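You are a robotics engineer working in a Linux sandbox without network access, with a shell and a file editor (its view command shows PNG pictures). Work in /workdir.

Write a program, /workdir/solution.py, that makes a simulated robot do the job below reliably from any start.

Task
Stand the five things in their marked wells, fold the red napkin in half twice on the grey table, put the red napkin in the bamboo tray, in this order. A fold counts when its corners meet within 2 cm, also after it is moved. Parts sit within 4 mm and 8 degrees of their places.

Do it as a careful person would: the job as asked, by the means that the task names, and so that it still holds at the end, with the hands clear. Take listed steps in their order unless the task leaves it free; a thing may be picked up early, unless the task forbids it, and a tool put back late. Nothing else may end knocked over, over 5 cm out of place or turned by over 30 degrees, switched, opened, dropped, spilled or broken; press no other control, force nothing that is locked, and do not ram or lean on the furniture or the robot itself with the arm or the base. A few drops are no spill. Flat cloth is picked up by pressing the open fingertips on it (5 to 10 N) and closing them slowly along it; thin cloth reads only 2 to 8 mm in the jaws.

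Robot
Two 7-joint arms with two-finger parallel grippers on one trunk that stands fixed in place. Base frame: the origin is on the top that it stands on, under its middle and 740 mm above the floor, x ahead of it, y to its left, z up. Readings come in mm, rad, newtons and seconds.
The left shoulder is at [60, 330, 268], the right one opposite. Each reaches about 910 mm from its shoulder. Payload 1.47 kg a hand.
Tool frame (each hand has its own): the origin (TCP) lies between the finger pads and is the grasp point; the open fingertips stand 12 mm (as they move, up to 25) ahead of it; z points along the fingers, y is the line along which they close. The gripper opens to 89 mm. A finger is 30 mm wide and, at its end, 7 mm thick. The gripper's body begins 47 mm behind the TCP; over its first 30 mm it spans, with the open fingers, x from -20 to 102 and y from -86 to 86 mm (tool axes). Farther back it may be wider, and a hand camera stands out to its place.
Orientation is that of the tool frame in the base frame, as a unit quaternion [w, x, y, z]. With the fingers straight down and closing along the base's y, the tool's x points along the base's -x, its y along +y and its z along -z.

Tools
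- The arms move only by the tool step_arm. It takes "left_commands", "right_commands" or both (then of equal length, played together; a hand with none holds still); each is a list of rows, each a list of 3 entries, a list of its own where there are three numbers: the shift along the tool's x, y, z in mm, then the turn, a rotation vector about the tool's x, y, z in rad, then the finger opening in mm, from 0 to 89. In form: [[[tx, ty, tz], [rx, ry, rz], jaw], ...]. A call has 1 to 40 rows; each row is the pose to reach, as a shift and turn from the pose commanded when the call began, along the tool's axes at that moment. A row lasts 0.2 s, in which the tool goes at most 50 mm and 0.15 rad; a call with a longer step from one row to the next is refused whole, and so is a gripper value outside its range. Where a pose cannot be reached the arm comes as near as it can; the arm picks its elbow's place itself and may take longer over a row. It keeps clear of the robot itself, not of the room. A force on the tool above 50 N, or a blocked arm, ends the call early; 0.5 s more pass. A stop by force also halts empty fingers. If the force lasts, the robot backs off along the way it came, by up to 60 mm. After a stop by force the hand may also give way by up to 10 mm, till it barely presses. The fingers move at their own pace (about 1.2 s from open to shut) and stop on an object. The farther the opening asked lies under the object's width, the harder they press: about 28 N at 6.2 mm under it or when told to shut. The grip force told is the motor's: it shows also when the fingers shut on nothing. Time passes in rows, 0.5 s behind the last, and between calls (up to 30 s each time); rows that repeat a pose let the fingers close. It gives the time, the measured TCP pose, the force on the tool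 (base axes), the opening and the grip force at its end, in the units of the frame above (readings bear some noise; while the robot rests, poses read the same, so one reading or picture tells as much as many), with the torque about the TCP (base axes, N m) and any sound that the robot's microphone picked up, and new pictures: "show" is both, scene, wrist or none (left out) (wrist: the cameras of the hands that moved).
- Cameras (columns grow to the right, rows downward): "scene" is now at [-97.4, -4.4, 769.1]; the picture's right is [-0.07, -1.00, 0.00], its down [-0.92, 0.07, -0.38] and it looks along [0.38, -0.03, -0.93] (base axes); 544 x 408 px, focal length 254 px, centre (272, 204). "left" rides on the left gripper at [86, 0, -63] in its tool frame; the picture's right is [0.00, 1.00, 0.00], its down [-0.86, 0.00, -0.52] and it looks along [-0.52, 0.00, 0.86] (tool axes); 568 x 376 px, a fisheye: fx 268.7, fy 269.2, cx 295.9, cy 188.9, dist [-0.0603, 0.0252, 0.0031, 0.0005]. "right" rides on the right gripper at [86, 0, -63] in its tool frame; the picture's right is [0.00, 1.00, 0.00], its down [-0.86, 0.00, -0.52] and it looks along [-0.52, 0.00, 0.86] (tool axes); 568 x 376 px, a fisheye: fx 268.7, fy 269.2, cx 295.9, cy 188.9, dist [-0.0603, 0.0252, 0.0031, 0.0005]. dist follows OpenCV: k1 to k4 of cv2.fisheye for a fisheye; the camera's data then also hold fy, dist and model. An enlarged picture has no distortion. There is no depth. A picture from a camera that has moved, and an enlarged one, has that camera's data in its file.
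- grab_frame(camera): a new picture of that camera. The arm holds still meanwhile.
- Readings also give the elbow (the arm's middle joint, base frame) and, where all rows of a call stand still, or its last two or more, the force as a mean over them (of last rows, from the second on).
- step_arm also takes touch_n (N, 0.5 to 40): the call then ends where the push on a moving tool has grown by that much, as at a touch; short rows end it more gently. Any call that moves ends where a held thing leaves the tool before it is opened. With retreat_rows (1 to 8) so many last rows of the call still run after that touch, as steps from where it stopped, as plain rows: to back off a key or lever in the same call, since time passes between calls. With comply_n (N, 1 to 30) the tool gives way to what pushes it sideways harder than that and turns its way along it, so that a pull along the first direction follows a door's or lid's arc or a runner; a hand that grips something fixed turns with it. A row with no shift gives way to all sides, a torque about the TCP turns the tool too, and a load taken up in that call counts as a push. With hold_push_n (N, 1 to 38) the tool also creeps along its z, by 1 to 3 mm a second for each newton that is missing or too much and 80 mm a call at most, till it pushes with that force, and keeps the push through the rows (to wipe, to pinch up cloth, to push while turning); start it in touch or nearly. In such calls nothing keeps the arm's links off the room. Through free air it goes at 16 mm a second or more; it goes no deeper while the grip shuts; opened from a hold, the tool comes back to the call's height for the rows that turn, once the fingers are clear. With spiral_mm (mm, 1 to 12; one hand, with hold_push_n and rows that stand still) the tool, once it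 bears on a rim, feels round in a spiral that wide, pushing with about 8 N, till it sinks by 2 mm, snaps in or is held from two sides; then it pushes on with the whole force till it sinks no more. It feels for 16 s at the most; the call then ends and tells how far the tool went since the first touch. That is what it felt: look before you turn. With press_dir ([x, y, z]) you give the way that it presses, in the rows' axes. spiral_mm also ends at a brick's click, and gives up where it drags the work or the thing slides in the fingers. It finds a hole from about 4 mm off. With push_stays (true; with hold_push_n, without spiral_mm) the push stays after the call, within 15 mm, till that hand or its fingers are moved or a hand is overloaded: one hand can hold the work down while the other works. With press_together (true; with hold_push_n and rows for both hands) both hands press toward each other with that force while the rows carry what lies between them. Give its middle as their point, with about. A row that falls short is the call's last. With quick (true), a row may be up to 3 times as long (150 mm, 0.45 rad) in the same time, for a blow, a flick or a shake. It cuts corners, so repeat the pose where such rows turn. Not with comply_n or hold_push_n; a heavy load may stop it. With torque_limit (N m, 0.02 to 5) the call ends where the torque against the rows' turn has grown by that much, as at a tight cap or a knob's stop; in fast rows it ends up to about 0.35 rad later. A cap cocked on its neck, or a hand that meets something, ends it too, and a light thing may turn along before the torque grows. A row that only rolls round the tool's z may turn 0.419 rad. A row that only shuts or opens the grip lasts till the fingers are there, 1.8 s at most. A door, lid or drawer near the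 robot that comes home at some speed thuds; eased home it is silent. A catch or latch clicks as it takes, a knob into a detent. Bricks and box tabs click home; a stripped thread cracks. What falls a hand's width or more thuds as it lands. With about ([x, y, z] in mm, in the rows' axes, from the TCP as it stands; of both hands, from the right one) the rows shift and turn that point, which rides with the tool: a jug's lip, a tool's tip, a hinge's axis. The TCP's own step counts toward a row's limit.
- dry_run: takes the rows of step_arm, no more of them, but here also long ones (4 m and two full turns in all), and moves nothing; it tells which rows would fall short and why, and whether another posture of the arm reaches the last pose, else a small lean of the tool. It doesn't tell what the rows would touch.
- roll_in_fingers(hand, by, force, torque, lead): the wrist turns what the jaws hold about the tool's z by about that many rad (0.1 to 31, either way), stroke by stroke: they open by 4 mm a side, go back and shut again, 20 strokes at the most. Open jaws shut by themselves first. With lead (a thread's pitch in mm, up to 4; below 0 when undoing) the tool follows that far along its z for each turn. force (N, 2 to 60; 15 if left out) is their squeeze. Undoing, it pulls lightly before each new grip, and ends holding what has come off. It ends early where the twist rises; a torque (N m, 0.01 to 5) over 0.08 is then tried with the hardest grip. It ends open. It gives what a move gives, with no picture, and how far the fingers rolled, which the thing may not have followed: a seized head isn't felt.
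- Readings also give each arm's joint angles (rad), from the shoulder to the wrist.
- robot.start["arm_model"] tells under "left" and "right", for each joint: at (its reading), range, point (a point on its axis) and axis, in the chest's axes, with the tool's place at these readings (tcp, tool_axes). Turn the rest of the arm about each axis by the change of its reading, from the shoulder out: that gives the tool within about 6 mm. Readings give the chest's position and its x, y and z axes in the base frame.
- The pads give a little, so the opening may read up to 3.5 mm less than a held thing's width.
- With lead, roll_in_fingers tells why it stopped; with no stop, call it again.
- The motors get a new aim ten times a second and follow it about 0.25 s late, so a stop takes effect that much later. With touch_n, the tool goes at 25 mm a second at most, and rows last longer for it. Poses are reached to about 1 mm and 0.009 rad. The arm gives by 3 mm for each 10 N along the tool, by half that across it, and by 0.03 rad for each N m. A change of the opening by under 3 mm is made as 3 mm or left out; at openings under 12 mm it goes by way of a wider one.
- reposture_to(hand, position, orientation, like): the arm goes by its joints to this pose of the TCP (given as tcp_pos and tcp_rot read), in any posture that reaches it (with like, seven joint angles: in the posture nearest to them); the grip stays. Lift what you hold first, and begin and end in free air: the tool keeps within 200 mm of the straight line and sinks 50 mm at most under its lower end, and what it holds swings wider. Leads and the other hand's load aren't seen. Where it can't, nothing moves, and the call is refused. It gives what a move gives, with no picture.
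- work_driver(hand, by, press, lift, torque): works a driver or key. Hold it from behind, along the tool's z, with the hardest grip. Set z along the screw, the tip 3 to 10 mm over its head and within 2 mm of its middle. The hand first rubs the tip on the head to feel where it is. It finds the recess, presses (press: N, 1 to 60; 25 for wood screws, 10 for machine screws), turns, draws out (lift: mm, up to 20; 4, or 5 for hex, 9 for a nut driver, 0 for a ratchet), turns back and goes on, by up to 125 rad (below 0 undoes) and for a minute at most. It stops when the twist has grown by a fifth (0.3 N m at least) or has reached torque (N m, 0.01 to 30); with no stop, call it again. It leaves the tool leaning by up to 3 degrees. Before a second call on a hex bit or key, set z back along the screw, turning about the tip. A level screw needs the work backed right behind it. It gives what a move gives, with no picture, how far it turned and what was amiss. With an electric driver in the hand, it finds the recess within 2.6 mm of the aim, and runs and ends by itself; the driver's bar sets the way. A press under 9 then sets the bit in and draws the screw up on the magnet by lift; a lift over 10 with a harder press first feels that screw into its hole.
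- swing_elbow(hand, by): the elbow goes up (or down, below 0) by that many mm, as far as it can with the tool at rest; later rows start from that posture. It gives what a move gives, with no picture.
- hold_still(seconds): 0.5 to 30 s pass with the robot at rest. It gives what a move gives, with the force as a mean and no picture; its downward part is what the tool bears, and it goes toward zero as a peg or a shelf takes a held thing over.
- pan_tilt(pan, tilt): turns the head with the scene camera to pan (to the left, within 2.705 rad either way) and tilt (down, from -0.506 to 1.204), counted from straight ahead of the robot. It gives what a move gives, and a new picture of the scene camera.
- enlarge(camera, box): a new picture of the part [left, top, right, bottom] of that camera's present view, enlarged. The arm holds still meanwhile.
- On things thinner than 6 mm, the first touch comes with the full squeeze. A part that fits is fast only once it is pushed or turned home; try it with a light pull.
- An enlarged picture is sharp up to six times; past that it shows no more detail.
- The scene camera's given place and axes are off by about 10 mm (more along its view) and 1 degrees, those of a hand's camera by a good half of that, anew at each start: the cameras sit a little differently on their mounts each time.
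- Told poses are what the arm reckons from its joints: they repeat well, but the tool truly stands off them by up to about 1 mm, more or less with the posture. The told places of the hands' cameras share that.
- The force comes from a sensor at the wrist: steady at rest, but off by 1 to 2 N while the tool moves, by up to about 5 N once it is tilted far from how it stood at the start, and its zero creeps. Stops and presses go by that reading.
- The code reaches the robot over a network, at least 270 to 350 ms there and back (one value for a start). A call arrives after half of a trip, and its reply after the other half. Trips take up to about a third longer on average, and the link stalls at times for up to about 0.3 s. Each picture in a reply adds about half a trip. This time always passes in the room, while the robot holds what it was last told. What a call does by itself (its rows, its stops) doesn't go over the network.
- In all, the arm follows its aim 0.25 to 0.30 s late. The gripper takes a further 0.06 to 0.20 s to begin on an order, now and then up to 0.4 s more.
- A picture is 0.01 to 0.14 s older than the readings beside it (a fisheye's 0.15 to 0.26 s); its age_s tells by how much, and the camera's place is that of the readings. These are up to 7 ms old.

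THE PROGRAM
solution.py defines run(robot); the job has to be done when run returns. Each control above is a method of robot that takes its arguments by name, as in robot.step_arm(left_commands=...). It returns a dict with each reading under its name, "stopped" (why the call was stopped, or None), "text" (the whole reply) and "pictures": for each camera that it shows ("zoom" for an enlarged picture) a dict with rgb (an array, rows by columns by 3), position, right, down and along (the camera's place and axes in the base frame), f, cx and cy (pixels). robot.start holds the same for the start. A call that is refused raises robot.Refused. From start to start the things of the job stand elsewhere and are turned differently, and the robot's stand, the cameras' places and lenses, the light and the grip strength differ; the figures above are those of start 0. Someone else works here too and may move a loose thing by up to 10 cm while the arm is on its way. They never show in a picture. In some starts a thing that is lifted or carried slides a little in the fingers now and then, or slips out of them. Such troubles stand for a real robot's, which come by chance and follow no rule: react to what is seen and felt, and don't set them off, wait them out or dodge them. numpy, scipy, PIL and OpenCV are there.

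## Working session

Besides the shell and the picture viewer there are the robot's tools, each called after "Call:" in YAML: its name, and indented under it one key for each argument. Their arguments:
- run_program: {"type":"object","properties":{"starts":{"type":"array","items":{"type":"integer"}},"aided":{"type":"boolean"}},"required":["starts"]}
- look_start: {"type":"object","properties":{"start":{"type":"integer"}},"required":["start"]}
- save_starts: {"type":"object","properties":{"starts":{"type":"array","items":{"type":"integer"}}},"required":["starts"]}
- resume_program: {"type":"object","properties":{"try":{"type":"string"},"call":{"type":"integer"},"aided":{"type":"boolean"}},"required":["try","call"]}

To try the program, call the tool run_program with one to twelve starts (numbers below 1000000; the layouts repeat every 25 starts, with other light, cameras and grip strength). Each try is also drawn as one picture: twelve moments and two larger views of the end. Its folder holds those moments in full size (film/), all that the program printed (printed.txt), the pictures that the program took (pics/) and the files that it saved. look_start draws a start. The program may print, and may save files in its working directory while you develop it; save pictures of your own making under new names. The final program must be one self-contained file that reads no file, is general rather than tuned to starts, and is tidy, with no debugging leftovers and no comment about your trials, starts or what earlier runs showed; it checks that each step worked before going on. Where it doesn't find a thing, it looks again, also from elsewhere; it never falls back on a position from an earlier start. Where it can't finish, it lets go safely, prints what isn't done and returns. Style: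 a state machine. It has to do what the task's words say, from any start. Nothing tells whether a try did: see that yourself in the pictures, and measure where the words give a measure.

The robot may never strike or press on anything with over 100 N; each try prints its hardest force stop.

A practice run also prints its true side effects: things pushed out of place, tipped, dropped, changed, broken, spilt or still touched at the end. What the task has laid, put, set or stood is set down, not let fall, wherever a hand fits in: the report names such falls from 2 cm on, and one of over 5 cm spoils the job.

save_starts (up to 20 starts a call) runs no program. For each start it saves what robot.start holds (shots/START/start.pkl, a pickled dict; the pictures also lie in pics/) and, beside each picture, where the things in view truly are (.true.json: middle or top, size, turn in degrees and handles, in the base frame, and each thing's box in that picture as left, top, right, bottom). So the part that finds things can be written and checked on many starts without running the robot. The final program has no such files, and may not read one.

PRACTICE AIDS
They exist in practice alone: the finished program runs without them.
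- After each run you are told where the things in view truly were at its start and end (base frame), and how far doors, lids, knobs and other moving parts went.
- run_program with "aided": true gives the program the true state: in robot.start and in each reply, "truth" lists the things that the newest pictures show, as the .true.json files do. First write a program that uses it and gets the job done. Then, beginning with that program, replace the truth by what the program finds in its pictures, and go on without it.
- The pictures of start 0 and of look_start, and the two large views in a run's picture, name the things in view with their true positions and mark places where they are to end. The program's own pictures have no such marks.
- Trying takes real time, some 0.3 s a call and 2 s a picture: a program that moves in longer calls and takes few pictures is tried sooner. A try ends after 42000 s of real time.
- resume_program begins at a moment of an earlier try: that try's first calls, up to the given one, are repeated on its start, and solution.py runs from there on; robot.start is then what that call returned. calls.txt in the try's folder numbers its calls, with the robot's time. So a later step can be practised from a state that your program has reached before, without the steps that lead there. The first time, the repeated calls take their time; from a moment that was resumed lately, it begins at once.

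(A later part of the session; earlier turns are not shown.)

```bash
cd /workdir && cat src/d_cloth.py src/e_hands.py
```

```text
# ---------------------------------------------------------------- the napkin

CLOTH_PLAN = Plan((20, -520), (560, 480), 1.0)
OUTLINE_STEP = 2.0
SIDE = 332.0            # of the open napkin


def redness_of(view):
    """Above zero where a pixel has the napkin's colour; yellow and brown stay below."""
    shades = shades_of(view)
    return shades[..., 1] + np.minimum(shades[..., 2], 0.1)


def evenly(loop, step):
    """A closed line, drawn anew with points about step apart."""
    loop = np.vstack([loop, loop[:1]])
    run = np.r_[0, np.cumsum(length(np.diff(loop, axis=0)))]
    stops = np.linspace(0, run[-1], int(run[-1] / step), endpoint=False)
    return np.stack([np.interp(stops, run, loop[:, k]) for k in (0, 1)], -1)


def area_of(loop):
    """The area within a closed line; below zero if it runs clockwise."""
    return cv2.contourArea(np.asarray(loop, np.float32), True)


def red_patches(view, z):
    """1 for each cell of the plan that shows the napkin's colour at that height."""
    red = CLOTH_PLAN.draw(view, redness_of(view) * view.open_part(), z)
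    level = np.clip(0.45 * cv2.dilate(red, np.ones((7, 7))), 0.17, 0.6)
    return cv2.morphologyEx((red > level).astype(np.uint8), cv2.MORPH_CLOSE, np.ones((3, 3)))


def has_moved(view, outline):
    """Whether the napkin shows well beyond the outline that it had."""
    outside = np.ones(CLOTH_PLAN.places.shape[:2], np.uint8)
    cv2.fillPoly(outside, [CLOTH_PLAN.pixel_of(outline).round().astype(np.int32)], 0)
    beyond = cv2.distanceTransform(outside, cv2.DIST_L2, 3)
    return np.sum(red_patches(view, 2.0) & red_patches(view, 20.0) & (beyond > 8) & (beyond < 60)) > 600


def napkin_outline(view, z=1.0):
    """The outline of the largest red patch at that height, anticlockwise, or None."""
    loops = cv2.findContours(red_patches(view, z), cv2.RETR_EXTERNAL, cv2.CHAIN_APPROX_NONE)[0]
    loop = max(loops, key=cv2.contourArea, default=None)
    if loop is None or cv2.contourArea(loop) < 8000:
        return None
    loop = evenly(CLOTH_PLAN.place_of(loop[:, 0]), OUTLINE_STEP)
    return loop if area_of(loop) > 0 else loop[::-1]


def fit_line(points):
    """A point on the best line, its direction from the first point on, and the points' scatter."""
    middle = points.mean(0)
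    way = np.linalg.svd(points - middle, full_matrices=False)[2][0]
    way = way * np.sign(way @ (points[-1] - points[0]))
    return middle, way, float(np.std((points - middle) @ [-way[1], way[0]]))


def crossing(one, other):
    """Where two lines meet, each given as a point and a direction."""
    along = np.linalg.lstsq(np.array([one[1], -other[1]]).T, other[0] - one[0], rcond=None)[0]
    return one[0] + along[0] * one[1]


def distances(points, loop):
    return length(points[:, None] - loop).min(1)


@dataclass
class Tip:
    """A place where the outline juts out. trust is 1 for a flat, square corner of the cloth."""
    place: np.ndarray
    edges: dict     # the ways in which the outline runs on (1) and back (-1) from it
    trust: float
    index: int      # in the outline


def tips_of(outline, others):
    """The outline's tips. The outlines from other views part from it where the cloth is raised."""
    before, after = outline - np.roll(outline, 10, 0), np.roll(outline, -10, 0) - outline
    bend = wrap(np.arctan2(after[:, 1], after[:, 0]) - np.arctan2(before[:, 1], before[:, 0]))
    tips = []
    while len(tips) < 8 and bend.max() > 0.3:
        best = bend.argmax()
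        near = np.roll(outline, 20 - best, 0)[:41]
        bend[np.arange(best - 20, best + 21) % len(bend)] = 0
        arrival, departure = fit_line(near[:17]), fit_line(near[-17:])
        skew = wrap(angle_of(departure[1]) - angle_of(arrival[1])) - PI / 2
        bluntness = distances(crossing(arrival, departure)[None], near)[0]
        parallax = np.mean([distances(near[10:31], other).mean() for other in others])
        doubts = np.array([skew / 0.3, bluntness / 5, max(arrival[2], departure[2]) / 1.2, parallax / 2])
        place = crossing(arrival, departure) if bluntness < 6 else near[20]
        edges = {1: angle_of(departure[1]), -1: angle_of(-arrival[1])}
        tips.append(Tip(place, edges, 1 / (1 + doubts @ doubts / 2), best))
    return tips


def stretch(outline, first, second):
    """The part of the outline from one tip on to another."""
    return np.roll(outline, -first.index, 0)[:(second.index - first.index) % len(outline)]


def likely_edges(outline, tips):
    """Pairs of tips, in their order on the outline; those most like the ends of one edge come first."""
    def likeness(pair):
        run = len(stretch(outline, *pair)) * OUTLINE_STEP
        return np.sqrt(pair[0].trust * pair[1].trust) * (0.05 + 1 / (1 + ((run - SIDE) / 30) ** 2))

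    pairs = [pair for pair in permutations(tips, 2) if 170 < length(pair[0].place - pair[1].place) < SIDE + 15]
    return sorted(pairs, key=likeness, reverse=True)


def is_smooth_side(outline, first, second):
    """Whether a whole side of the napkin lies straight between two sharp corners."""
    return (min(first.trust, second.trust) > 0.25 and abs(length(second.place - first.place) - SIDE) < 14
            and fit_line(stretch(outline, first, second))[2] < 4)


def square_of(outline):
    """The four corners, anticlockwise, of the four-sided figure that best fits the outline,
    and how far the outline strays from it."""
    box = cv2.boxPoints(cv2.minAreaRect(outline.astype(np.float32))).astype(float)
    corners = box if area_of(box) > 0 else box[::-1]
    for _ in range(2):
        ends = [length(outline - corner).argmin() for corner in corners]
        sides = [np.roll(outline, -a, 0)[:(b - a) % len(outline)] for a, b in zip(ends, np.roll(ends, -1))]
        if min(len(side) for side in sides) < 25:
            return corners, np.inf
        lines = [fit_line(side[3:-3]) for side in sides]
        corners = np.array([crossing(lines[i - 1], lines[i]) for i in range(4)])
    frame = evenly(corners, OUTLINE_STEP)
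    return corners, max(distances(outline, frame).max(), distances(frame, outline).max())


def lies_open(outline):
    """Whether the outline is the whole napkin's, with no corner turned in."""
    corners, stray = square_of(outline)
    sides = length(corners - np.roll(corners, 1, 0))
    return stray < 12 and distances(corners, outline).max() < 8 and np.abs(sides - SIDE + 5).max() < 17


def middle_lines(outline, tips):
    """The ends of the lines that halve the napkin, measured off from sides that lie smooth; the surest first."""
    half, found = int(SIDE / 2 / OUTLINE_STEP), []
    for first, second in permutations(tips, 2):
        if not is_smooth_side(outline, first, second):
            continue
        sides = (np.roll(outline[::-1], first.index, 0)[:half + 15], np.roll(outline, -second.index, 0)[:half + 15])
        lines = [fit_line(points[3:-3]) for points in (stretch(outline, first, second), *sides)]
        flaws = np.array([(length(second.place - first.place) - SIDE) / 12,
                          *[line[2] / 3 for line in lines], *[lines[0][1] @ line[1] / 0.12 for line in lines[1:]],
                          *[0.25 / tip.trust for tip in (first, second)]])
        ends = [side[np.abs(length(side - tip.place) - SIDE / 2).argmin()]
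                for side, tip in zip(sides, (first, second))]
        if np.abs(flaws).max() < 1:
            found.append((flaws @ flaws, np.array(ends)))
    return [ends for _, ends in sorted(found, key=lambda entry: entry[0])]


def folded_corners(outline, folds):
    """The outline's corners if it has the shape that so many folds give, or None."""
    corners, stray = square_of(outline)
    sides = np.sort(length(corners - np.roll(corners, 1, 0)))
    wanted = np.array([1, 1, 3 - folds, 3 - folds]) * SIDE / 2
    return corners if stray < 12 and np.abs(sides - wanted - 2).max() < 14 else None


def front_side(corners):
    """The two corners of the folded napkin's short side that lies farthest ahead."""
    sides = [np.roll(corners, -i, 0)[:2] for i in range(4)]
    return max((side for side in sides if length(side[1] - side[0]) < 0.75 * SIDE), key=lambda side: side[:, 0].sum())


# ---------------------------------------------------------------- handling cloth

PINCH_OPENING = 44.0
PINCH_FORCE = 6.0
CORNER_INSET = 31.0     # of a pinch, along the edge that it closes along
STRIP_X = 308.0         # the middle of the strip along y on which the napkin is spread
ASIDE = pose_of((400, -480), 300, PI)  # where the right hand waits
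SHOULDERS = {"left": (60, 330, 268), "right": (60, -330, 268)}

# A stage is a dict with a pose for each hand that takes part in a move.


def goals_of(*stages):
    return {hand: [stage[hand] for stage in stages] for hand in stages[0]}


def middle_of(stage):
    return np.mean([pose[:2] for pose in stage.values()], axis=0)


def span_of(stage):
    """From the right hand to the left one; zero if only one takes part."""
    poses = list(stage.values())
    return poses[0][:2] - poses[-1][:2]


def lifted(stage, by):
    return {hand: raised(pose, by) for hand, pose in stage.items()}


def widened(stage, apart):
    """The stage with the hands that far apart."""
    middle, scale = middle_of(stage), apart / max(length(span_of(stage)), 1.0)
    return {hand: shifted(pose, (pose[:2] - middle) * (scale - 1)) for hand, pose in stage.items()}


def stage_of(rig, hands):
    return {hand: rig.pose(hand) for hand in hands}


def tip_pose(xy, z, heading, swing=(0.0, 0.0), opening=0.0):
    """The pose that has the fingertips' middle at a place. swing is the way they lean, and how far."""
    pose = pose_of(xy, z, heading, *turned(swing, -heading))
    pose[:3] -= finger_length(opening) * axes_of(pose)[:, 2]
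    return pose


def eased_pose(hand, xy, z, heading, swing=(0.0, 0.0)):
    """The same for shut fingers; near to or far from its shoulder the hand leans to ease the reach."""
    wrist = np.r_[xy - 270 * np.sin(swing), z + 270 * np.cos(length(swing))] - SHOULDERS[hand]
    excess = max(0.0, length(wrist) - 615) + min(0.0, length(wrist[:2]) - min(222 + z / 2, 310))
    return tip_pose(xy, z, heading, swing + excess / 250 * unit(angle_of(wrist)))


def over_cloth(xy, heading):
    return tip_pose(xy, 10.0, heading)


def holds_cloth(rig, hand):
    return rig.jaw[hand] == 0 and 0.5 < rig.gap(hand) < 16


def carry_cloth(rig, stages, stride):
    rig.move(goals_of(*stages), stride)
    for hand in stages[0]:
        if not holds_cloth(rig, hand):
            raise Trouble(f"the {hand} hand does not hold the napkin")


def lift_off(rig, hands, aside=(0, 0)):
    poses = {hand: shifted(rig.pose(hand), aside) for hand in hands}
    stages = [lifted(poses, 12), *({hand: pose_of(pose, z, pose[3]) for hand, pose in poses.items()}
                                   for z in (100, HOVER))]
    if rig.play(rig.lines(goals_of(*stages), 35)):
        rig.move(goals_of(*stages[1:]), 35)


def take_up_position(rig, stages, opening):
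    """Brings the hands to the first stage. Returns whether the robot can go on through the others."""
    try:
        rig.park_left()
        rig.travel("right", stages[0].get("right", ASIDE), opening)
        if "left" in stages[0]:
            rig.travel("left", stages[0]["left"], opening)
    except Trouble:
        return False
    return rig.reaches(goals_of(*stages))


# ---- pinching it up from the table

@dataclass
class Course:
    """How hanging cloth is laid out: the hands drag it along way, sinking, until they are at end."""
    end: np.ndarray
    way: float
    drop: float         # how far the cloth hangs below the fingertips
    heading: float      # of the hands, or the opposite of it
    lean: float = 0.0   # of the fingers toward the trailing cloth, at the end
    drag: float = 45.0  # of the cloth's lower edge, so that it does not curl under

    def lifting(self, pinches):
        """Stages from the pinches up, and round until the cloth hangs across the course's start."""
        middle, start = middle_of(pinches), self.end - (self.drop + self.drag) * unit(self.way)
        turn = 0.0
        if len(pinches) == 2:
            across = PI / 4 + (self.way + PI / 4) % PI
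            turn = across - PI / 2 - wrap(angle_of(span_of(pinches)) - PI / 2)
        return [{hand: eased_pose(hand, middle + share * (start - middle) + turned(pose[:2] - middle, share * turn),
                                  20 + rise * (self.drop + 5),
                                  pose[3] + share * (turn + wrap(2 * (self.heading - pose[3] - turn)) / 2))
                 for hand, pose in pinches.items()}
                for share, rise in ((0, 0.2), (0, 0.5), (0.08, 0.8), (0.3, 1), (0.65, 1), (1, 1))]

    def laying(self, hanging):
        """Stages from hanging, down and along, so that the cloth trails behind the hands."""
        drop, drag, run, way = self.drop, self.drag, self.drop + self.drag, unit(self.way)
        tips = {hand: (pose[:3] + FINGERTIP * axes_of(pose)[:, 2])[:2] for hand, pose in hanging.items()}
        return [{hand: eased_pose(hand, tips[hand] + ahead * way, z, pose[3], -self.lean * ahead / run * way)
                 for hand, pose in hanging.items()}
                for ahead, z in ((0, drop + 25), (0.45 * drag, drop), (drag + 25, drop - 28), (run - 20, 34), (run, 15))]


@dataclass
class Handling:
    """A plan for pinching the cloth, lifting it and laying it out anew."""
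    pinches: dict
    course: Course
    draw: float = 0.0   # how much nearer to each other the hands come while they pinch
    apart: float = 0.0  # the hands, while they lift
    widest: float = 0.0  # and at the most, when they have pulled the cloth taut

    def lifting(self):
        return self.course.lifting(widened(self.pinches, self.apart))

    def stages(self):
        lifting = self.lifting()
        return [{hand: hovering(pose) for hand, pose in self.pinches.items()}, self.pinches,
                *lifting, *self.course.laying(widened(lifting[-1], self.widest))]

    def turned_hands(self):
        """The same plan for each way round that the hands can be."""
        for turns in product((0, PI), repeat=len(self.pinches)):
            yield replace(self, pinches={hand: pose + [0, 0, 0, turn, 0, 0]
                                         for (hand, pose), turn in zip(self.pinches.items(), turns)})


def roomiest(rig, plans, obstacles):
    """Those ways to carry out the plans that the arms can follow, the roomiest first."""
    plans = [way for plan in plans for way in plan.turned_hands()]
    rooms = [rig.room_along(goals_of(*plan.stages()), obstacles) for plan in plans]
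    return [plans[i] for i in np.argsort(rooms)[::-1] if rooms[i] > 5]


def edge_pinch(place, along, side):
    """A pinch that closes along an edge, which has the cloth to its left (side 1) or right (-1)."""
    inward = along + side * PI / 2
    return over_cloth(place + 14 * unit(inward), inward)


def corner_pinch(tip, side):
    """A pinch at a tip, on the edge that leaves it (side 1) or comes to it (-1)."""
    return edge_pinch(tip.place + CORNER_INSET * unit(tip.edges[side]), tip.edges[side], side)


def spreadings(one, other, x, limit, **spacing):
    """Plans for laying the cloth out along y, same face up and short of y = limit, by two pinches
    in their order on the outline."""
    drop = SIDE - 30
    return [Handling(dict(zip(HANDS, order)), Course(np.array([x, end]), way, drop, PI / 2), **spacing)
            for order, end, way in (((one, other), limit - drop - 43, -PI / 2), ((other, one), limit - 25, PI / 2))]


def fine_spreadings(first, second, limit):
    """By the two corners of a side that lies smooth."""
    one, other = corner_pinch(first, 1), corner_pinch(second, -1)
    taut = length(one[:2] - other[:2]) - PINCH_OPENING
    return spreadings(one, other, STRIP_X, limit, draw=PINCH_OPENING, apart=taut - 8, widest=taut + 30)


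def rough_spreadings(outline, first, second, inset, limit):
    """By the edge between two tips. Only a sure corner is pinched itself, for a tip that is a fold
    would keep its crease; the other hand stays inset from its tip."""
    edge, steps = stretch(outline, first, second), int(inset / OUTLINE_STEP)
    pinches, run, anchor = [], len(edge) * OUTLINE_STEP - PINCH_OPENING, 0
    for tip, other, side in ((first, second, 1), (second, first, -1)):
        if tip.trust > max(0.45, other.trust):
            pinches.append(corner_pinch(tip, side))
            run, anchor = run - CORNER_INSET, side
        else:
            place, way, _ = fit_line(edge[::side][steps - 10:steps + 11])
            pinches.append(edge_pinch(place, angle_of(way), side))
            run -= inset
    apart = max(length(pinches[0][:2] - pinches[1][:2]) - 10, min(run - 10, 140))
    plans = spreadings(*pinches, STRIP_X, limit, apart=apart, widest=max(run, apart) + 40)
    for plan, near in zip(plans, (1, -1)):
        plan.course.end[0] -= anchor * near * max(0.0, SIDE / 2 - 30 - run / 2)
    return plans


def draggings(pinch, limit):
    """By one hand; a corner comes to lie at the trailing end."""
    course = Course(np.array([STRIP_X, limit - 25]), PI / 2, SIDE + 40, PI / 2)
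    return [Handling({hand: pinch}, course) for hand in HANDS]


def halvings(ends, y):
    """Plans for lifting the cloth by the line between two places on its edges, so that it hangs
    doubled, and for laying it down with the fold at y."""
    along = angle_of(ends[1] - ends[0])
    poses = [over_cloth(end + side * 16 * unit(along), along) for end, side in zip(ends, (1, -1))]
    apart = length(poses[0][:2] - poses[1][:2]) - 4
    course = Course(np.array([STRIP_X, y + PINCH_OPENING / 2]), -PI / 2, (SIDE - PINCH_OPENING) / 2, 0.0, 0.5)
    return [Handling(dict(zip(HANDS, order)), course, 0.0, apart, apart) for order in (poses, poses[::-1])]


def work_on_cloth(rig, start, end, openings, force):
    """Goes from one stage to the other, and from one opening to the other, with the fingertips pressed down."""
    farthest = max(length(end[hand][:2] - start[hand][:2]) for hand in start)
    shares = np.r_[np.zeros(8), np.linspace(0, 1, int(max(np.ptp(openings) / 4, farthest / 6)) + 2)[1:], 1]
    jaws = openings[0] + shares * (openings[1] - openings[0])
    stages = [{hand: raised(pose + share * (end[hand] - pose), finger_length(jaw) - finger_length(jaws[0]))
               for hand, pose in start.items()} for share, jaw in zip(shares, jaws)]
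    stopped = rig.play(goals_of(*stages), dict.fromkeys(start, jaws), hold_push_n=force)
    if stopped:
        raise Trouble(stopped)


def take_hold(rig, plan):
    """Shuts the fingertips along the cloth, which raises a ridge; a hand that gets none tries again."""
    pinches, drawn = plan.pinches, widened(plan.pinches, length(span_of(plan.pinches)) - plan.draw)
    for opening in PINCH_OPENING + np.array([0, 6, 14]):
        rig.move(goals_of(lifted(pinches, 25), pinches), 35, opening)
        work_on_cloth(rig, pinches, drawn, (opening, 0), PINCH_FORCE)
        rig.play(goals_of(lifted(stage_of(rig, pinches), 14)))
        pinches = {hand: pose for hand, pose in pinches.items() if not 1.35 < rig.gap(hand) < 16}
        if not pinches:
            return
        rig.set_jaws(pinches, opening)
    raise Trouble("the napkin does not come up in the fingers")


def smooth_out(rig, hands):
    """Undoes the pinches: the fingers open pressed on the cloth, the outer one drawing the ridge out."""
    start, opening = stage_of(rig, hands), PINCH_OPENING + 12
    work_on_cloth(rig, start, widened(start, length(span_of(start)) + 1.05 * opening), (0, opening), 4)


# ---- taking it by its faces where it juts over the table's front edge

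OVERHANG = 23.0
EDGE_LEAN = 0.5
EDGE_OPENING = 72.0
OUTWARD = {"left": PI / 2, "right": -PI / 2}    # headings that keep the cameras apart


def side_places(side, inward=0.0):
    """For each hand, a place by one end of a side of the folded cloth, which runs from right to left."""
    along = angle_of(side[1] - side[0])
    return {hand: side.mean(0) + out * unit(along) + inward * unit(along + PI / 2)
            for hand, out in zip(HANDS, (66.5, -66.5))}


def leaning_stage(places, z, lean, opening=0.0):
    """The hands side by side, leaning toward -x, each with its lower fingertip at its place."""
    stage = {}
    for hand, place in places.items():
        pose = eased_pose(hand, place, z, OUTWARD[hand], np.array([-lean, 0.0]))
        _, across, ahead = axes_of(pose).T
        pose[:3] += (FINGERTIP - finger_length(opening)) * ahead + opening / 2 * across * np.sign(across[2])
        stage[hand] = pose
    return stage


def moved(places, x, y=0.0):
    return {hand: place + (x, y) for hand, place in places.items()}


def between(places, others, share):
    return {hand: place + share * (others[hand] - place) for hand, place in places.items()}


def pressing_stage(side):
    """The hands over the cloth by the two ends of a side, where they can slide it."""
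    turn = angle_of(side[1] - side[0]) - PI / 2
    return {hand: raised(over_cloth(place, OUTWARD[hand] + turn), 6) for hand, place in side_places(side, 50).items()}


def scoop_up(rig, ends, front):
    """Brings a finger up under the jutting cloth and the other down on it. Returns how deep they bite."""
    bite = min(end[0] for end in ends.values()) - front - 2
    under, shut = moved(ends, -10), moved(ends, -bite)
    rig.move(goals_of(leaning_stage(moved(ends, 16), 40, EDGE_LEAN, EDGE_OPENING),
                      leaning_stage(moved(ends, 16), -25, EDGE_LEAN, EDGE_OPENING),
                      leaning_stage(under, -25, EDGE_LEAN, EDGE_OPENING)), 20, EDGE_OPENING)
    shares = np.linspace(0, 1, 15)[1:]
    rises, jaws = np.minimum(shares / 0.6, 1), EDGE_OPENING * np.minimum(1.2 * (1 - shares), 1)
    stages = [leaning_stage(between(under, shut, rise ** 2), -25 + 32 * rise, EDGE_LEAN, jaw)
              for rise, jaw in zip(rises, jaws)]
    rig.play(goals_of(*stages, stages[-1], stages[-1]), dict.fromkeys(ends, np.r_[jaws, 0, 0]))
    if not all(holds_cloth(rig, hand) and rig.gap(hand) > 1.35 for hand in ends):
        raise Trouble("the napkin's layers are not in the fingers")
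    return shut, bite


def turning_over(start, end):
    """Stages that carry the held end in an arc over the rest of the cloth."""
    return [leaning_stage(between(start, end, share), z, lean) for share, z, lean in (
        (0.06, 48, 0.4), (0.2, 95, 0.25), (0.42, 120, 0.05), (0.68, 108, -0.2), (0.88, 60, -0.35), (1, 16, -0.35))]


def stowing(start, end):
    """Stages that lift the folded cloth clear, take it over the tray and draw it out on its floor."""
    hang, over = SIDE / 2 - OVERHANG, moved(end, -(SIDE / 2 - OVERHANG) - 20)
    return [leaning_stage(places, z, 0.4) for places, z in (
        (moved(start, -12), 50), (moved(start, -45), 125), (moved(start, -85), hang + 50),
        (between(moved(start, -85), over, 0.5), hang + 55), (over, hang + 45), (moved(over, 3), hang + 12),
        (moved(over, 50), hang - 22), (moved(end, -30), 50), (end, TRAY_FLOOR + 15))]


def let_go(rig, places, z, lean):
    """Draws the lower finger out from under the cloth's end, which settles, and lifts the hands."""
    shares, back = np.linspace(0, 1, 7)[1:], 28 * np.sign(lean)
    stages = [leaning_stage(moved(places, share * back), z, lean, 34 * share) for share in shares]
    rig.play(goals_of(*stages), dict.fromkeys(places, 34 * shares))
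    rig.move(goals_of(leaning_stage(moved(places, 1.2 * back), z + 18, lean, 34),
                      leaning_stage(moved(places, back), 110, lean, 34),
                      leaning_stage(places, HOVER, lean / 2, 34)), 25)
```

```bash
cd /workdir && cat src/f_job.py; cat build.py
```

```text
# ---------------------------------------------------------------- the job

# Poses of the right hand from which its camera looks.
LOOKOUTS = (pose_of((323, -200), 315, PI, 0.3), pose_of((450, -80), 320, PI, 0.54),
            pose_of((323, 100), 315, PI, 0.3))
OVERVIEWS = (pose_of((510, -330), 250, 2.85, 0.92), pose_of((440, -540), 260, 2.05, 0.92),
             pose_of((450, -100), 260, -2.1, 0.92))
WELL_VIEWS = (((-50, -20), 130, -0.3, 0.0), ((-90, -60), 140, 1.7, 0.6), ((-10, -40), 170, 2.97, 0.54))

MOST_TROUBLES = 14
MOST_SPREADS = 12


class Job:
    """The state machine: each state is a method that returns the next one."""

    def __init__(self, robot):
        self.rig = Rig(robot)
        self.troubles = 0
        self.tray = None                # x, y, turn
        self.wells = {}                 # label: number of its well
        self.waiting = list(KINDS)      # the things that are not in their wells yet
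        self.places = {}                # kind: where it stands on the table
        self.held = None                # the thing in the right hand
        self.grip = None                # the pose in which it was gripped
        self.upright = None             # its axis, in the tool frame
        self.front = None               # the x of the table's front edge
        self.areas = []                 # that the napkin covered before each spreading
        self.folds = 0
        self.slides = 0
        self.outline = None
        self.tips = []
        self.corners = None             # of the folded napkin
        self.stowed = False

    def run(self):
        state = self.locate_tray
        while state:
            try:
                state = state()
            except (Trouble, self.rig.robot.Refused) as trouble:
                print("Trouble:", trouble)
                self.troubles += 1
                state = self.recover if self.troubles <= MOST_TROUBLES + 2 else None
        self.report()

    def report(self):
        undone = [f"the {kind.name} is not in its well" for kind in self.waiting]
        undone += ["the napkin is not folded twice"] * (self.folds < 2)
        undone += ["the napkin is not in the tray"] * (not self.stowed)
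        print("Not done: " + "; ".join(undone) + "." if undone else "The job is done.")

    # ---- after trouble

    def recover(self):
        """Sets down what the hands hold, lifts them clear, and starts over from looking."""
        rig = self.rig
        if self.held and self.still_held():
            self.put_back()
        self.held = None
        if any(holds_cloth(rig, hand) for hand in HANDS):
            self.lay_down()
        for hand in HANDS:
            if rig.gap(hand) < 80:
                rig.set_jaws([hand], min(89.0, max(30.0, rig.gap(hand) + 14)))
        rig.play(rig.lines({hand: [hovering(rig.pose(hand))] for hand in HANDS}, 25))
        return self.locate_tray if self.troubles < MOST_TROUBLES else None

    def still_held(self):
        return abs(self.rig.gap("right") - 2 * self.held.radius + 1) < 4.5

    def put_back(self):
        """Stands the held thing where it was taken from."""
        rig, pose = self.rig, self.rig.pose("right")
        way = carry_poses(self.held, self.grip, self.well_of(self.held), pose[3])
        lifted = raised(pose, max(0.0, way[0][2] - pose[2]))
        by_the_middle = [way[1]] if pose[1] > way[1][1] else []
        rig.move({"right": [lifted, *by_the_middle, way[0], raised(self.grip, 30)]}, 30)
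        rig.feel({"right": [raised(self.grip, -8)]}, 3, 3)

    def lay_down(self):
        """Lowers cloth that still hangs in the fingers onto the free part of the table."""
        rig = self.rig
        stage = stage_of(rig, [hand for hand in HANDS if holds_cloth(rig, hand)])
        for hand in set(HANDS) - set(stage):
            rig.play(rig.lines({hand: [raised(rig.pose(hand), 60)]}))
            rig.park_left() if hand == "left" else rig.travel(hand, ASIDE)
        shift = (STRIP_X, self.free_limit() - 170) - middle_of(stage)
        high = {hand: eased_pose(hand, pose[:2], max(pose[2], 330), pose[3]) for hand, pose in stage.items()}
        over, low = [{hand: eased_pose(hand, pose[:2] + shift + (0, on), z, pose[3]) for hand, pose in stage.items()}
                     for on, z in ((-60, 330), (90, 80))]
        rig.play(rig.lines(goals_of(high, over, low), 35))
        rig.feel(goals_of(lifted(stage_of(rig, stage), -62)), 5, 5)

    # ---- the tray

    def locate_tray(self):
        self.rig.park_left()
        for pose in (*LOOKOUTS[::-1], *OVERVIEWS):
            self.rig.travel("right", pose, 89)
            tray = find_tray(self.rig.look("right"))
            if tray is not None:
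                if self.tray is None or length((tray - self.tray) * (1, 1, 150)) > 14:
                    self.tray = tray
                return self.measure_wells if self.waiting else self.feel_table_edge
        raise Trouble("the tray does not show")

    def measure_wells(self):
        """Sees the empty wells from three sides, which also tells how the hand's camera sits."""
        rig, sightings, fix = self.rig, [], self.rig.fix["right"]
        empty = [self.wells[kind.label] for kind in self.waiting] if self.wells else list(range(5))
        for offset, z, heading, pitch in WELL_VIEWS:
            pose = pose_of(on_tray(self.tray, offset), z, heading + self.tray[2], pitch)
            rig.travel("right", hovering(pose) if len(empty) < 5 else pose, 89)
            wells, reach = on_tray(self.tray, WELLS), 14 if sightings or self.wells else 35
            around = corners_of(wells.min(0) - reach - 25, wells.max(0) + reach + 25)
            view = rig.look("right", at_height(around, WELL_TOP))
            found = find_wells(view, self.tray, empty, reach)
            if len(found) >= (1 if self.wells else 3):
                sightings.append((view, list(found), view.project(at_height(list(found.values()), WELL_TOP))))
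                self.tray, rig.fix["right"], miss = calibrate(sightings, self.tray, fix, bool(self.wells))
                if miss > 3:
                    rig.fix["right"] = fix
                    raise Trouble("the wells do not lie in their row")
        if len(sightings) < (1 if self.wells else 3):
            raise Trouble("the wells do not show")
        self.wells = self.wells or read_labels(view, self.tray)
        return self.survey_things

    def well_of(self, kind):
        return on_tray(self.tray, WELLS[self.wells[kind.label]])

    # ---- the five things

    def survey_things(self):
        """Finds the things that still stand on the table."""
        views, plan = [], Plan((40, -560), (540, 100), 2.0)
        free = ((length(plan.places) > 120) & (beyond_tray(self.tray, plan.places) > 5)
                & (length(plan.places - self.rig.arms["right"].foot) > 75))
        for pose in (*OVERVIEWS, *LOOKOUTS[:2]):
            self.rig.travel("right", pose, 89)
            views.append(self.rig.look("right"))
            if len(views) > 1:
                self.places = find_things(views, self.waiting, plan, free)
                if len(self.places) == len(self.waiting):
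                    break
        if not self.places:
            raise Trouble(f"the {self.waiting[0].name} does not show")
        return self.pick

    def approach(self):
        """Brings the open hand near a thing that it can grip. Returns its kind, hold and heading."""
        rig, placing = self.rig, PLACING_HEADING + self.tray[2]
        for kind, place in self.places.items():
            ways = ways_to_grip(rig.arms["right"], kind, self.places, self.well_of(kind), placing)
            for hold, heading in islice(ways, 12):
                grip = grip_pose(hold, place, 0.0, heading)
                try:
                    rig.travel("right", approach_pose(grip), kind.opening)
                except Trouble:
                    continue
                carry = carry_poses(hold, grip, self.well_of(kind), placing)
                if rig.reaches({"right": [raised(grip, 40), grip, *carry[:2]]}):
                    return kind, hold, heading
        raise Trouble("there is no way to grip a thing")

    def pick(self):
        rig = self.rig
        kind, hold, heading = self.approach()
        place = trace_top(rig.look("right"), kind, self.places[kind], 0.0, 12.0)
        if place is None:
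            raise Trouble(f"the {kind.name} is not where it was seen")
        self.grip = grip_pose(hold, place, 0.0, heading)
        rig.move({"right": [raised(self.grip, 60), self.grip]}, 22)
        rig.set_jaws(["right"], 2 * kind.radius - 8)
        self.held, self.upright = hold, rig.measured("right")[1].T @ UP
        if not self.still_held():
            raise Trouble(f"the {kind.name} is not in the fingers")
        return self.carry

    def carry(self):
        way = carry_poses(self.held, self.grip, self.well_of(self.held), PLACING_HEADING + self.tray[2])
        self.rig.move({"right": way}, 35)
        if not self.still_held():
            raise Trouble(f"the {self.held.name} has left the fingers")
        return self.place

    def aim_at_well(self):
        """The pose that has the held thing's foot over its well, from one picture of both."""
        rig, kind = self.rig, self.held
        number, pose = self.wells[kind.label], rig.pose("right")
        top = pose[:2] + kind.reach * unit(pose[3])
        view = rig.look("right", np.vstack([
            at_height(top + ring(8) * (kind.top + 10), CARRY_HEIGHT + kind.height),
            at_height(self.well_of(kind) + ring(8) * (kind.top + 20), WELL_TOP)]))
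        well = find_wells(view, self.tray, [number], 6).get(number)
        top = trace_top(view, kind, top, CARRY_HEIGHT, 6.0, np.ones(view.rgb.shape[:2], np.float32))
        if well is None or top is None:
            raise Trouble(f"the {kind.name} and its well do not both show")
        self.tray[:2] += well - self.well_of(kind)
        foot = top - kind.height * (rig.measured("right")[1] @ self.upright)[:2]
        return shifted(pose, well - foot)

    def place(self):
        """Lowers the thing by touch; where it meets the rim, it is tried a little to each side."""
        rig, kind, above = self.rig, self.held, self.aim_at_well()
        low = raised(above, WELL_TOP + 8 - CARRY_HEIGHT)
        seat = raised(above, TRAY_FLOOR - CARRY_HEIGHT)
        rig.move({"right": [above, raised(low, 10)]}, 25)
        for offset in ((0, 0), *(2.0 * ring(6))):
            rig.move({"right": [shifted(low, offset)]}, 5)
            rig.feel({"right": [raised(shifted(seat, offset), -4)]}, 2.5, 3)
            if not self.still_held():
                raise Trouble(f"the {kind.name} has left the fingers")
            if rig.measured("right")[0][2] - seat[2] < 8:
                rig.set_jaws(["right"], 2 * kind.radius + 12)
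                rig.move({"right": [shifted(above, offset)]}, 25)
                return self.check_seat
            rig.move({"right": [shifted(low, offset)]}, 10)
        raise Trouble(f"the {kind.name} does not go into its well")

    def check_seat(self):
        """Looks for the thing's top over its well, from farther back if it does not show."""
        rig, kind, self.held = self.rig, self.held, None
        pose = rig.pose("right")
        for back, up in ((0, 0), (40, 20), (20, 70)):
            rig.travel("right", raised(shifted(pose, -back * unit(pose[3])), up), 89 if back else None)
            top = trace_top(rig.look("right"), kind, self.well_of(kind), TRAY_FLOOR, 5.0)
            if top is not None and length(top - self.well_of(kind)) < 5:
                self.waiting = [other for other in self.waiting if other.name != kind.name]
                return self.survey_things if self.waiting else self.feel_table_edge
        raise Trouble(f"the {kind.name} does not show in its well")

    # ---- the napkin

    def free_limit(self):
        """The y up to which the table is free for the napkin."""
        return min(100.0, on_tray(self.tray, corners_of(-TRAY_SIZE / 2, TRAY_SIZE / 2))[:, 1].min() - 35)

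    def feel_table_edge(self):
        """Finds the table's front edge with the side of the shut fingers."""
        rig, y = self.rig, self.free_limit() - 300
        for x in () if self.front else (540, 590, 640):
            below = tip_pose((x, y), -10, 0.0)
            rig.travel("right", hovering(below), 0)
            rig.move({"right": [raised(below, 45)]})
            if not rig.feel({"right": [below]}, 5, 3) and rig.feel({"right": [shifted(below, (-110, 0))]}, 4, 2):
                self.front = rig.measured("right")[0][0] - 15
            rig.move({"right": [shifted(raised(rig.pose("right"), 6), (6, 0)), hovering(rig.pose("right"))]})
            if self.front:
                break
        if not self.front:
            raise Trouble("the table's front edge is not to be felt")
        return self.survey_napkin

    def safe_ways(self, plans):
        """The ways to carry out the plans that keep the hands off the tray and what stands in it."""
        seated = np.c_[at_height(on_tray(self.tray, WELLS), 52), WELL_RADII + 10]
        rim = evenly(on_tray(self.tray, corners_of(*TRAY_OPEN)), 5.0)
        return roomiest(self.rig, [plan for plan in plans if all(
            pose[0] < self.front - 8 and length(rim - pose[:2]).min() > 34
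            for pose in plan.pinches.values())], seated)

    def napkin_outlines(self, poses, count, z=1.0):
        """The napkin's outline from that many of the poses."""
        self.rig.park_left()
        outlines = []
        for pose in (*poses, *OVERVIEWS):
            self.rig.travel("right", pose, 89)
            outline = napkin_outline(self.rig.look("right"), z)
            outlines += [] if outline is None else [outline]
            if len(outlines) == count:
                return outlines
        raise Trouble("the napkin does not show")

    def survey_napkin(self):
        """Checks the folds that were made; without any, checks whether the napkin lies open."""
        if self.folds:
            self.outline, = self.napkin_outlines(LOOKOUTS[1:], 1, 2.0 * self.folds)
            self.corners = folded_corners(self.outline, self.folds)
            if self.corners is not None:
                if length(front_side(self.corners) - self.jutting_side()).max() > 4.5 + self.slides:
                    return self.slide_out
                self.slides = 0
                return self.fold_again if self.folds == 1 else self.stow
            self.folds = 0
        first, self.outline, last = self.napkin_outlines(LOOKOUTS, 3)
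        self.tips = tips_of(self.outline, (first, last))
        return self.fold_once if lies_open(self.outline) else self.spread

    def reach_for(self, plans):
        """Brings the hands over the pinches of the first plan that the robot can carry out."""
        for plan in islice(plans, 10):
            if take_up_position(self.rig, plan.stages(), PINCH_OPENING):
                self.check_unmoved(next(reversed(plan.pinches)))
                return plan
        return None

    def check_unmoved(self, hand):
        if has_moved(self.rig.look(hand), self.outline):
            raise Trouble("the napkin is not where it was seen")

    def ways_to_spread(self):
        """By a smooth side, or else by what seems an edge; where that has not helped, with one hand."""
        outline, limit = self.outline, self.free_limit()
        edges = likely_edges(outline, self.tips)
        if len(self.areas) < 2 or self.areas[-1] > min(1.1 * self.areas[-2], 0.6 * SIDE ** 2):
            for pair in edges:
                if is_smooth_side(outline, *pair):
                    yield from self.safe_ways(fine_spreadings(*pair, limit))[:2]
            for pair, inset in product(edges[:5], (75, 60, 45)):
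                yield from self.safe_ways(rough_spreadings(outline, *pair, inset, limit))[:1]
        self.areas[-1] = 0.0
        for tip in sorted(self.tips, key=lambda tip: -tip.trust):
            yield from self.safe_ways(draggings(corner_pinch(tip, 1), limit))[:1]
        yield from self.safe_ways(draggings(over_cloth(outline.mean(0), PI / 2), limit))

    def spread(self):
        """Hangs the napkin from an edge, pulls it taut and lays it out on the table."""
        rig = self.rig
        self.areas.append(area_of(self.outline))
        if len(self.areas) > MOST_SPREADS:
            return None
        plan = self.reach_for(self.ways_to_spread())
        if plan is None:
            raise Trouble("there is no way to take hold of the napkin")
        take_hold(rig, plan)
        stages = plan.lifting()
        carry_cloth(rig, stages, 45)
        slack = plan.widest - plan.apart
        rig.feel(goals_of(widened(stages[-1], length(span_of(stages[-1])) + slack)), 4, 2.5)
        hanging = widened(stages[-1], length(span_of(stage_of(rig, plan.pinches))) - 5)
        carry_cloth(rig, [hanging], 35)
        carry_cloth(rig, plan.course.laying(hanging), 35)
        smooth_out(rig, plan.pinches)
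        lift_off(rig, plan.pinches)
        return self.survey_napkin

    def fold_once(self):
        """Lifts the napkin by its middle line and lays it down doubled, along x."""
        rig, y = self.rig, self.free_limit() - 205
        plan = self.reach_for(way for ends in middle_lines(self.outline, self.tips)
                              for way in self.safe_ways(halvings(ends, y))[:2])
        if plan is None:
            return self.spread
        take_hold(rig, plan)
        stages = plan.lifting()
        carry_cloth(rig, stages, 25)
        carry_cloth(rig, plan.course.laying(stages[-1]), 25)
        rig.set_jaws(HANDS, 26)
        lift_off(rig, HANDS, (0, -26))
        self.folds = 1
        return self.survey_napkin

    def jutting_side(self):
        """Where the folded napkin's front side has to lie to be taken by its faces."""
        side = front_side(self.corners)
        middle, half = np.clip(side[:, 1].mean(), -70, self.free_limit() - 90), length(side[1] - side[0]) / 2
        return np.array([[self.front + OVERHANG, middle - half], [self.front + OVERHANG, middle + half]])

    def slide_out(self):
        """Presses on the folded napkin and slides it until its end juts over the table's front edge."""
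        rig = self.rig
        self.slides += 1
        start, end = pressing_stage(front_side(self.corners)), pressing_stage(self.jutting_side())
        if not take_up_position(rig, [lifted(start, 125), start, end], 30):
            self.folds = 0
            raise Trouble("there is no way to slide the napkin")
        self.check_unmoved("right")
        rig.move(goals_of(lifted(start, 25), start), 35)
        work_on_cloth(rig, start, end, (30, 30), 4)
        lift_off(rig, HANDS)
        return self.survey_napkin

    def take_jutting_end(self):
        """Returns where the fingertips hold the napkin's front end, and how far the cloth reaches into them."""
        ends = side_places(front_side(self.corners))
        stages = [leaning_stage(moved(ends, 16), z, EDGE_LEAN, EDGE_OPENING) for z in (130, -25)]
        if not take_up_position(self.rig, stages, EDGE_OPENING):
            raise Trouble("the hands cannot reach under the napkin")
        self.check_unmoved("right")
        return scoop_up(self.rig, ends, self.front)

    def fold_again(self):
        """Turns the jutting end over onto the other one."""
        rig, back = self.rig, side_places(front_side(-self.corners) * -1)
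        start, bite = self.take_jutting_end()
        end = {hand: back[other] + (bite + 3, 0) for hand, other in zip(HANDS, HANDS[::-1])}
        carry_cloth(rig, turning_over(start, end), 25)
        let_go(rig, end, 16, -0.35)
        self.folds = 2
        return self.survey_napkin

    def stow(self):
        """Takes the folded napkin by its fold and lays it in the tray."""
        rig = self.rig
        start, bite = self.take_jutting_end()
        end = side_places(on_tray(self.tray, np.array([[126 - bite, -108], [126 - bite, 58]])))
        carry_cloth(rig, stowing(start, end), 28)
        let_go(rig, end, TRAY_FLOOR + 15, 0.4)
        return self.check_tray

    def check_tray(self):
        outline, = self.napkin_outlines(LOOKOUTS[::-1], 1, TRAY_FLOOR + 4)
        self.stowed = beyond_tray(self.tray, outline).max() < 5 and folded_corners(outline, 2) is not None
        return None if self.stowed else self.survey_napkin


def run(robot):
    Job(robot).run()
"""build.py [dev tail files...]: concatenates src/*.py (and dev tails) into solution.py"""
import sys,glob
text=''.join(open(f).read() for f in sorted(glob.glob('src/*.py')))
for f in sys.argv[1:]: text+='\n\n'+open(f).read()
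open('solution.py','w').write(text); compile(text,'solution.py','exec'); print(len(text.split('\n')),'lines')
```

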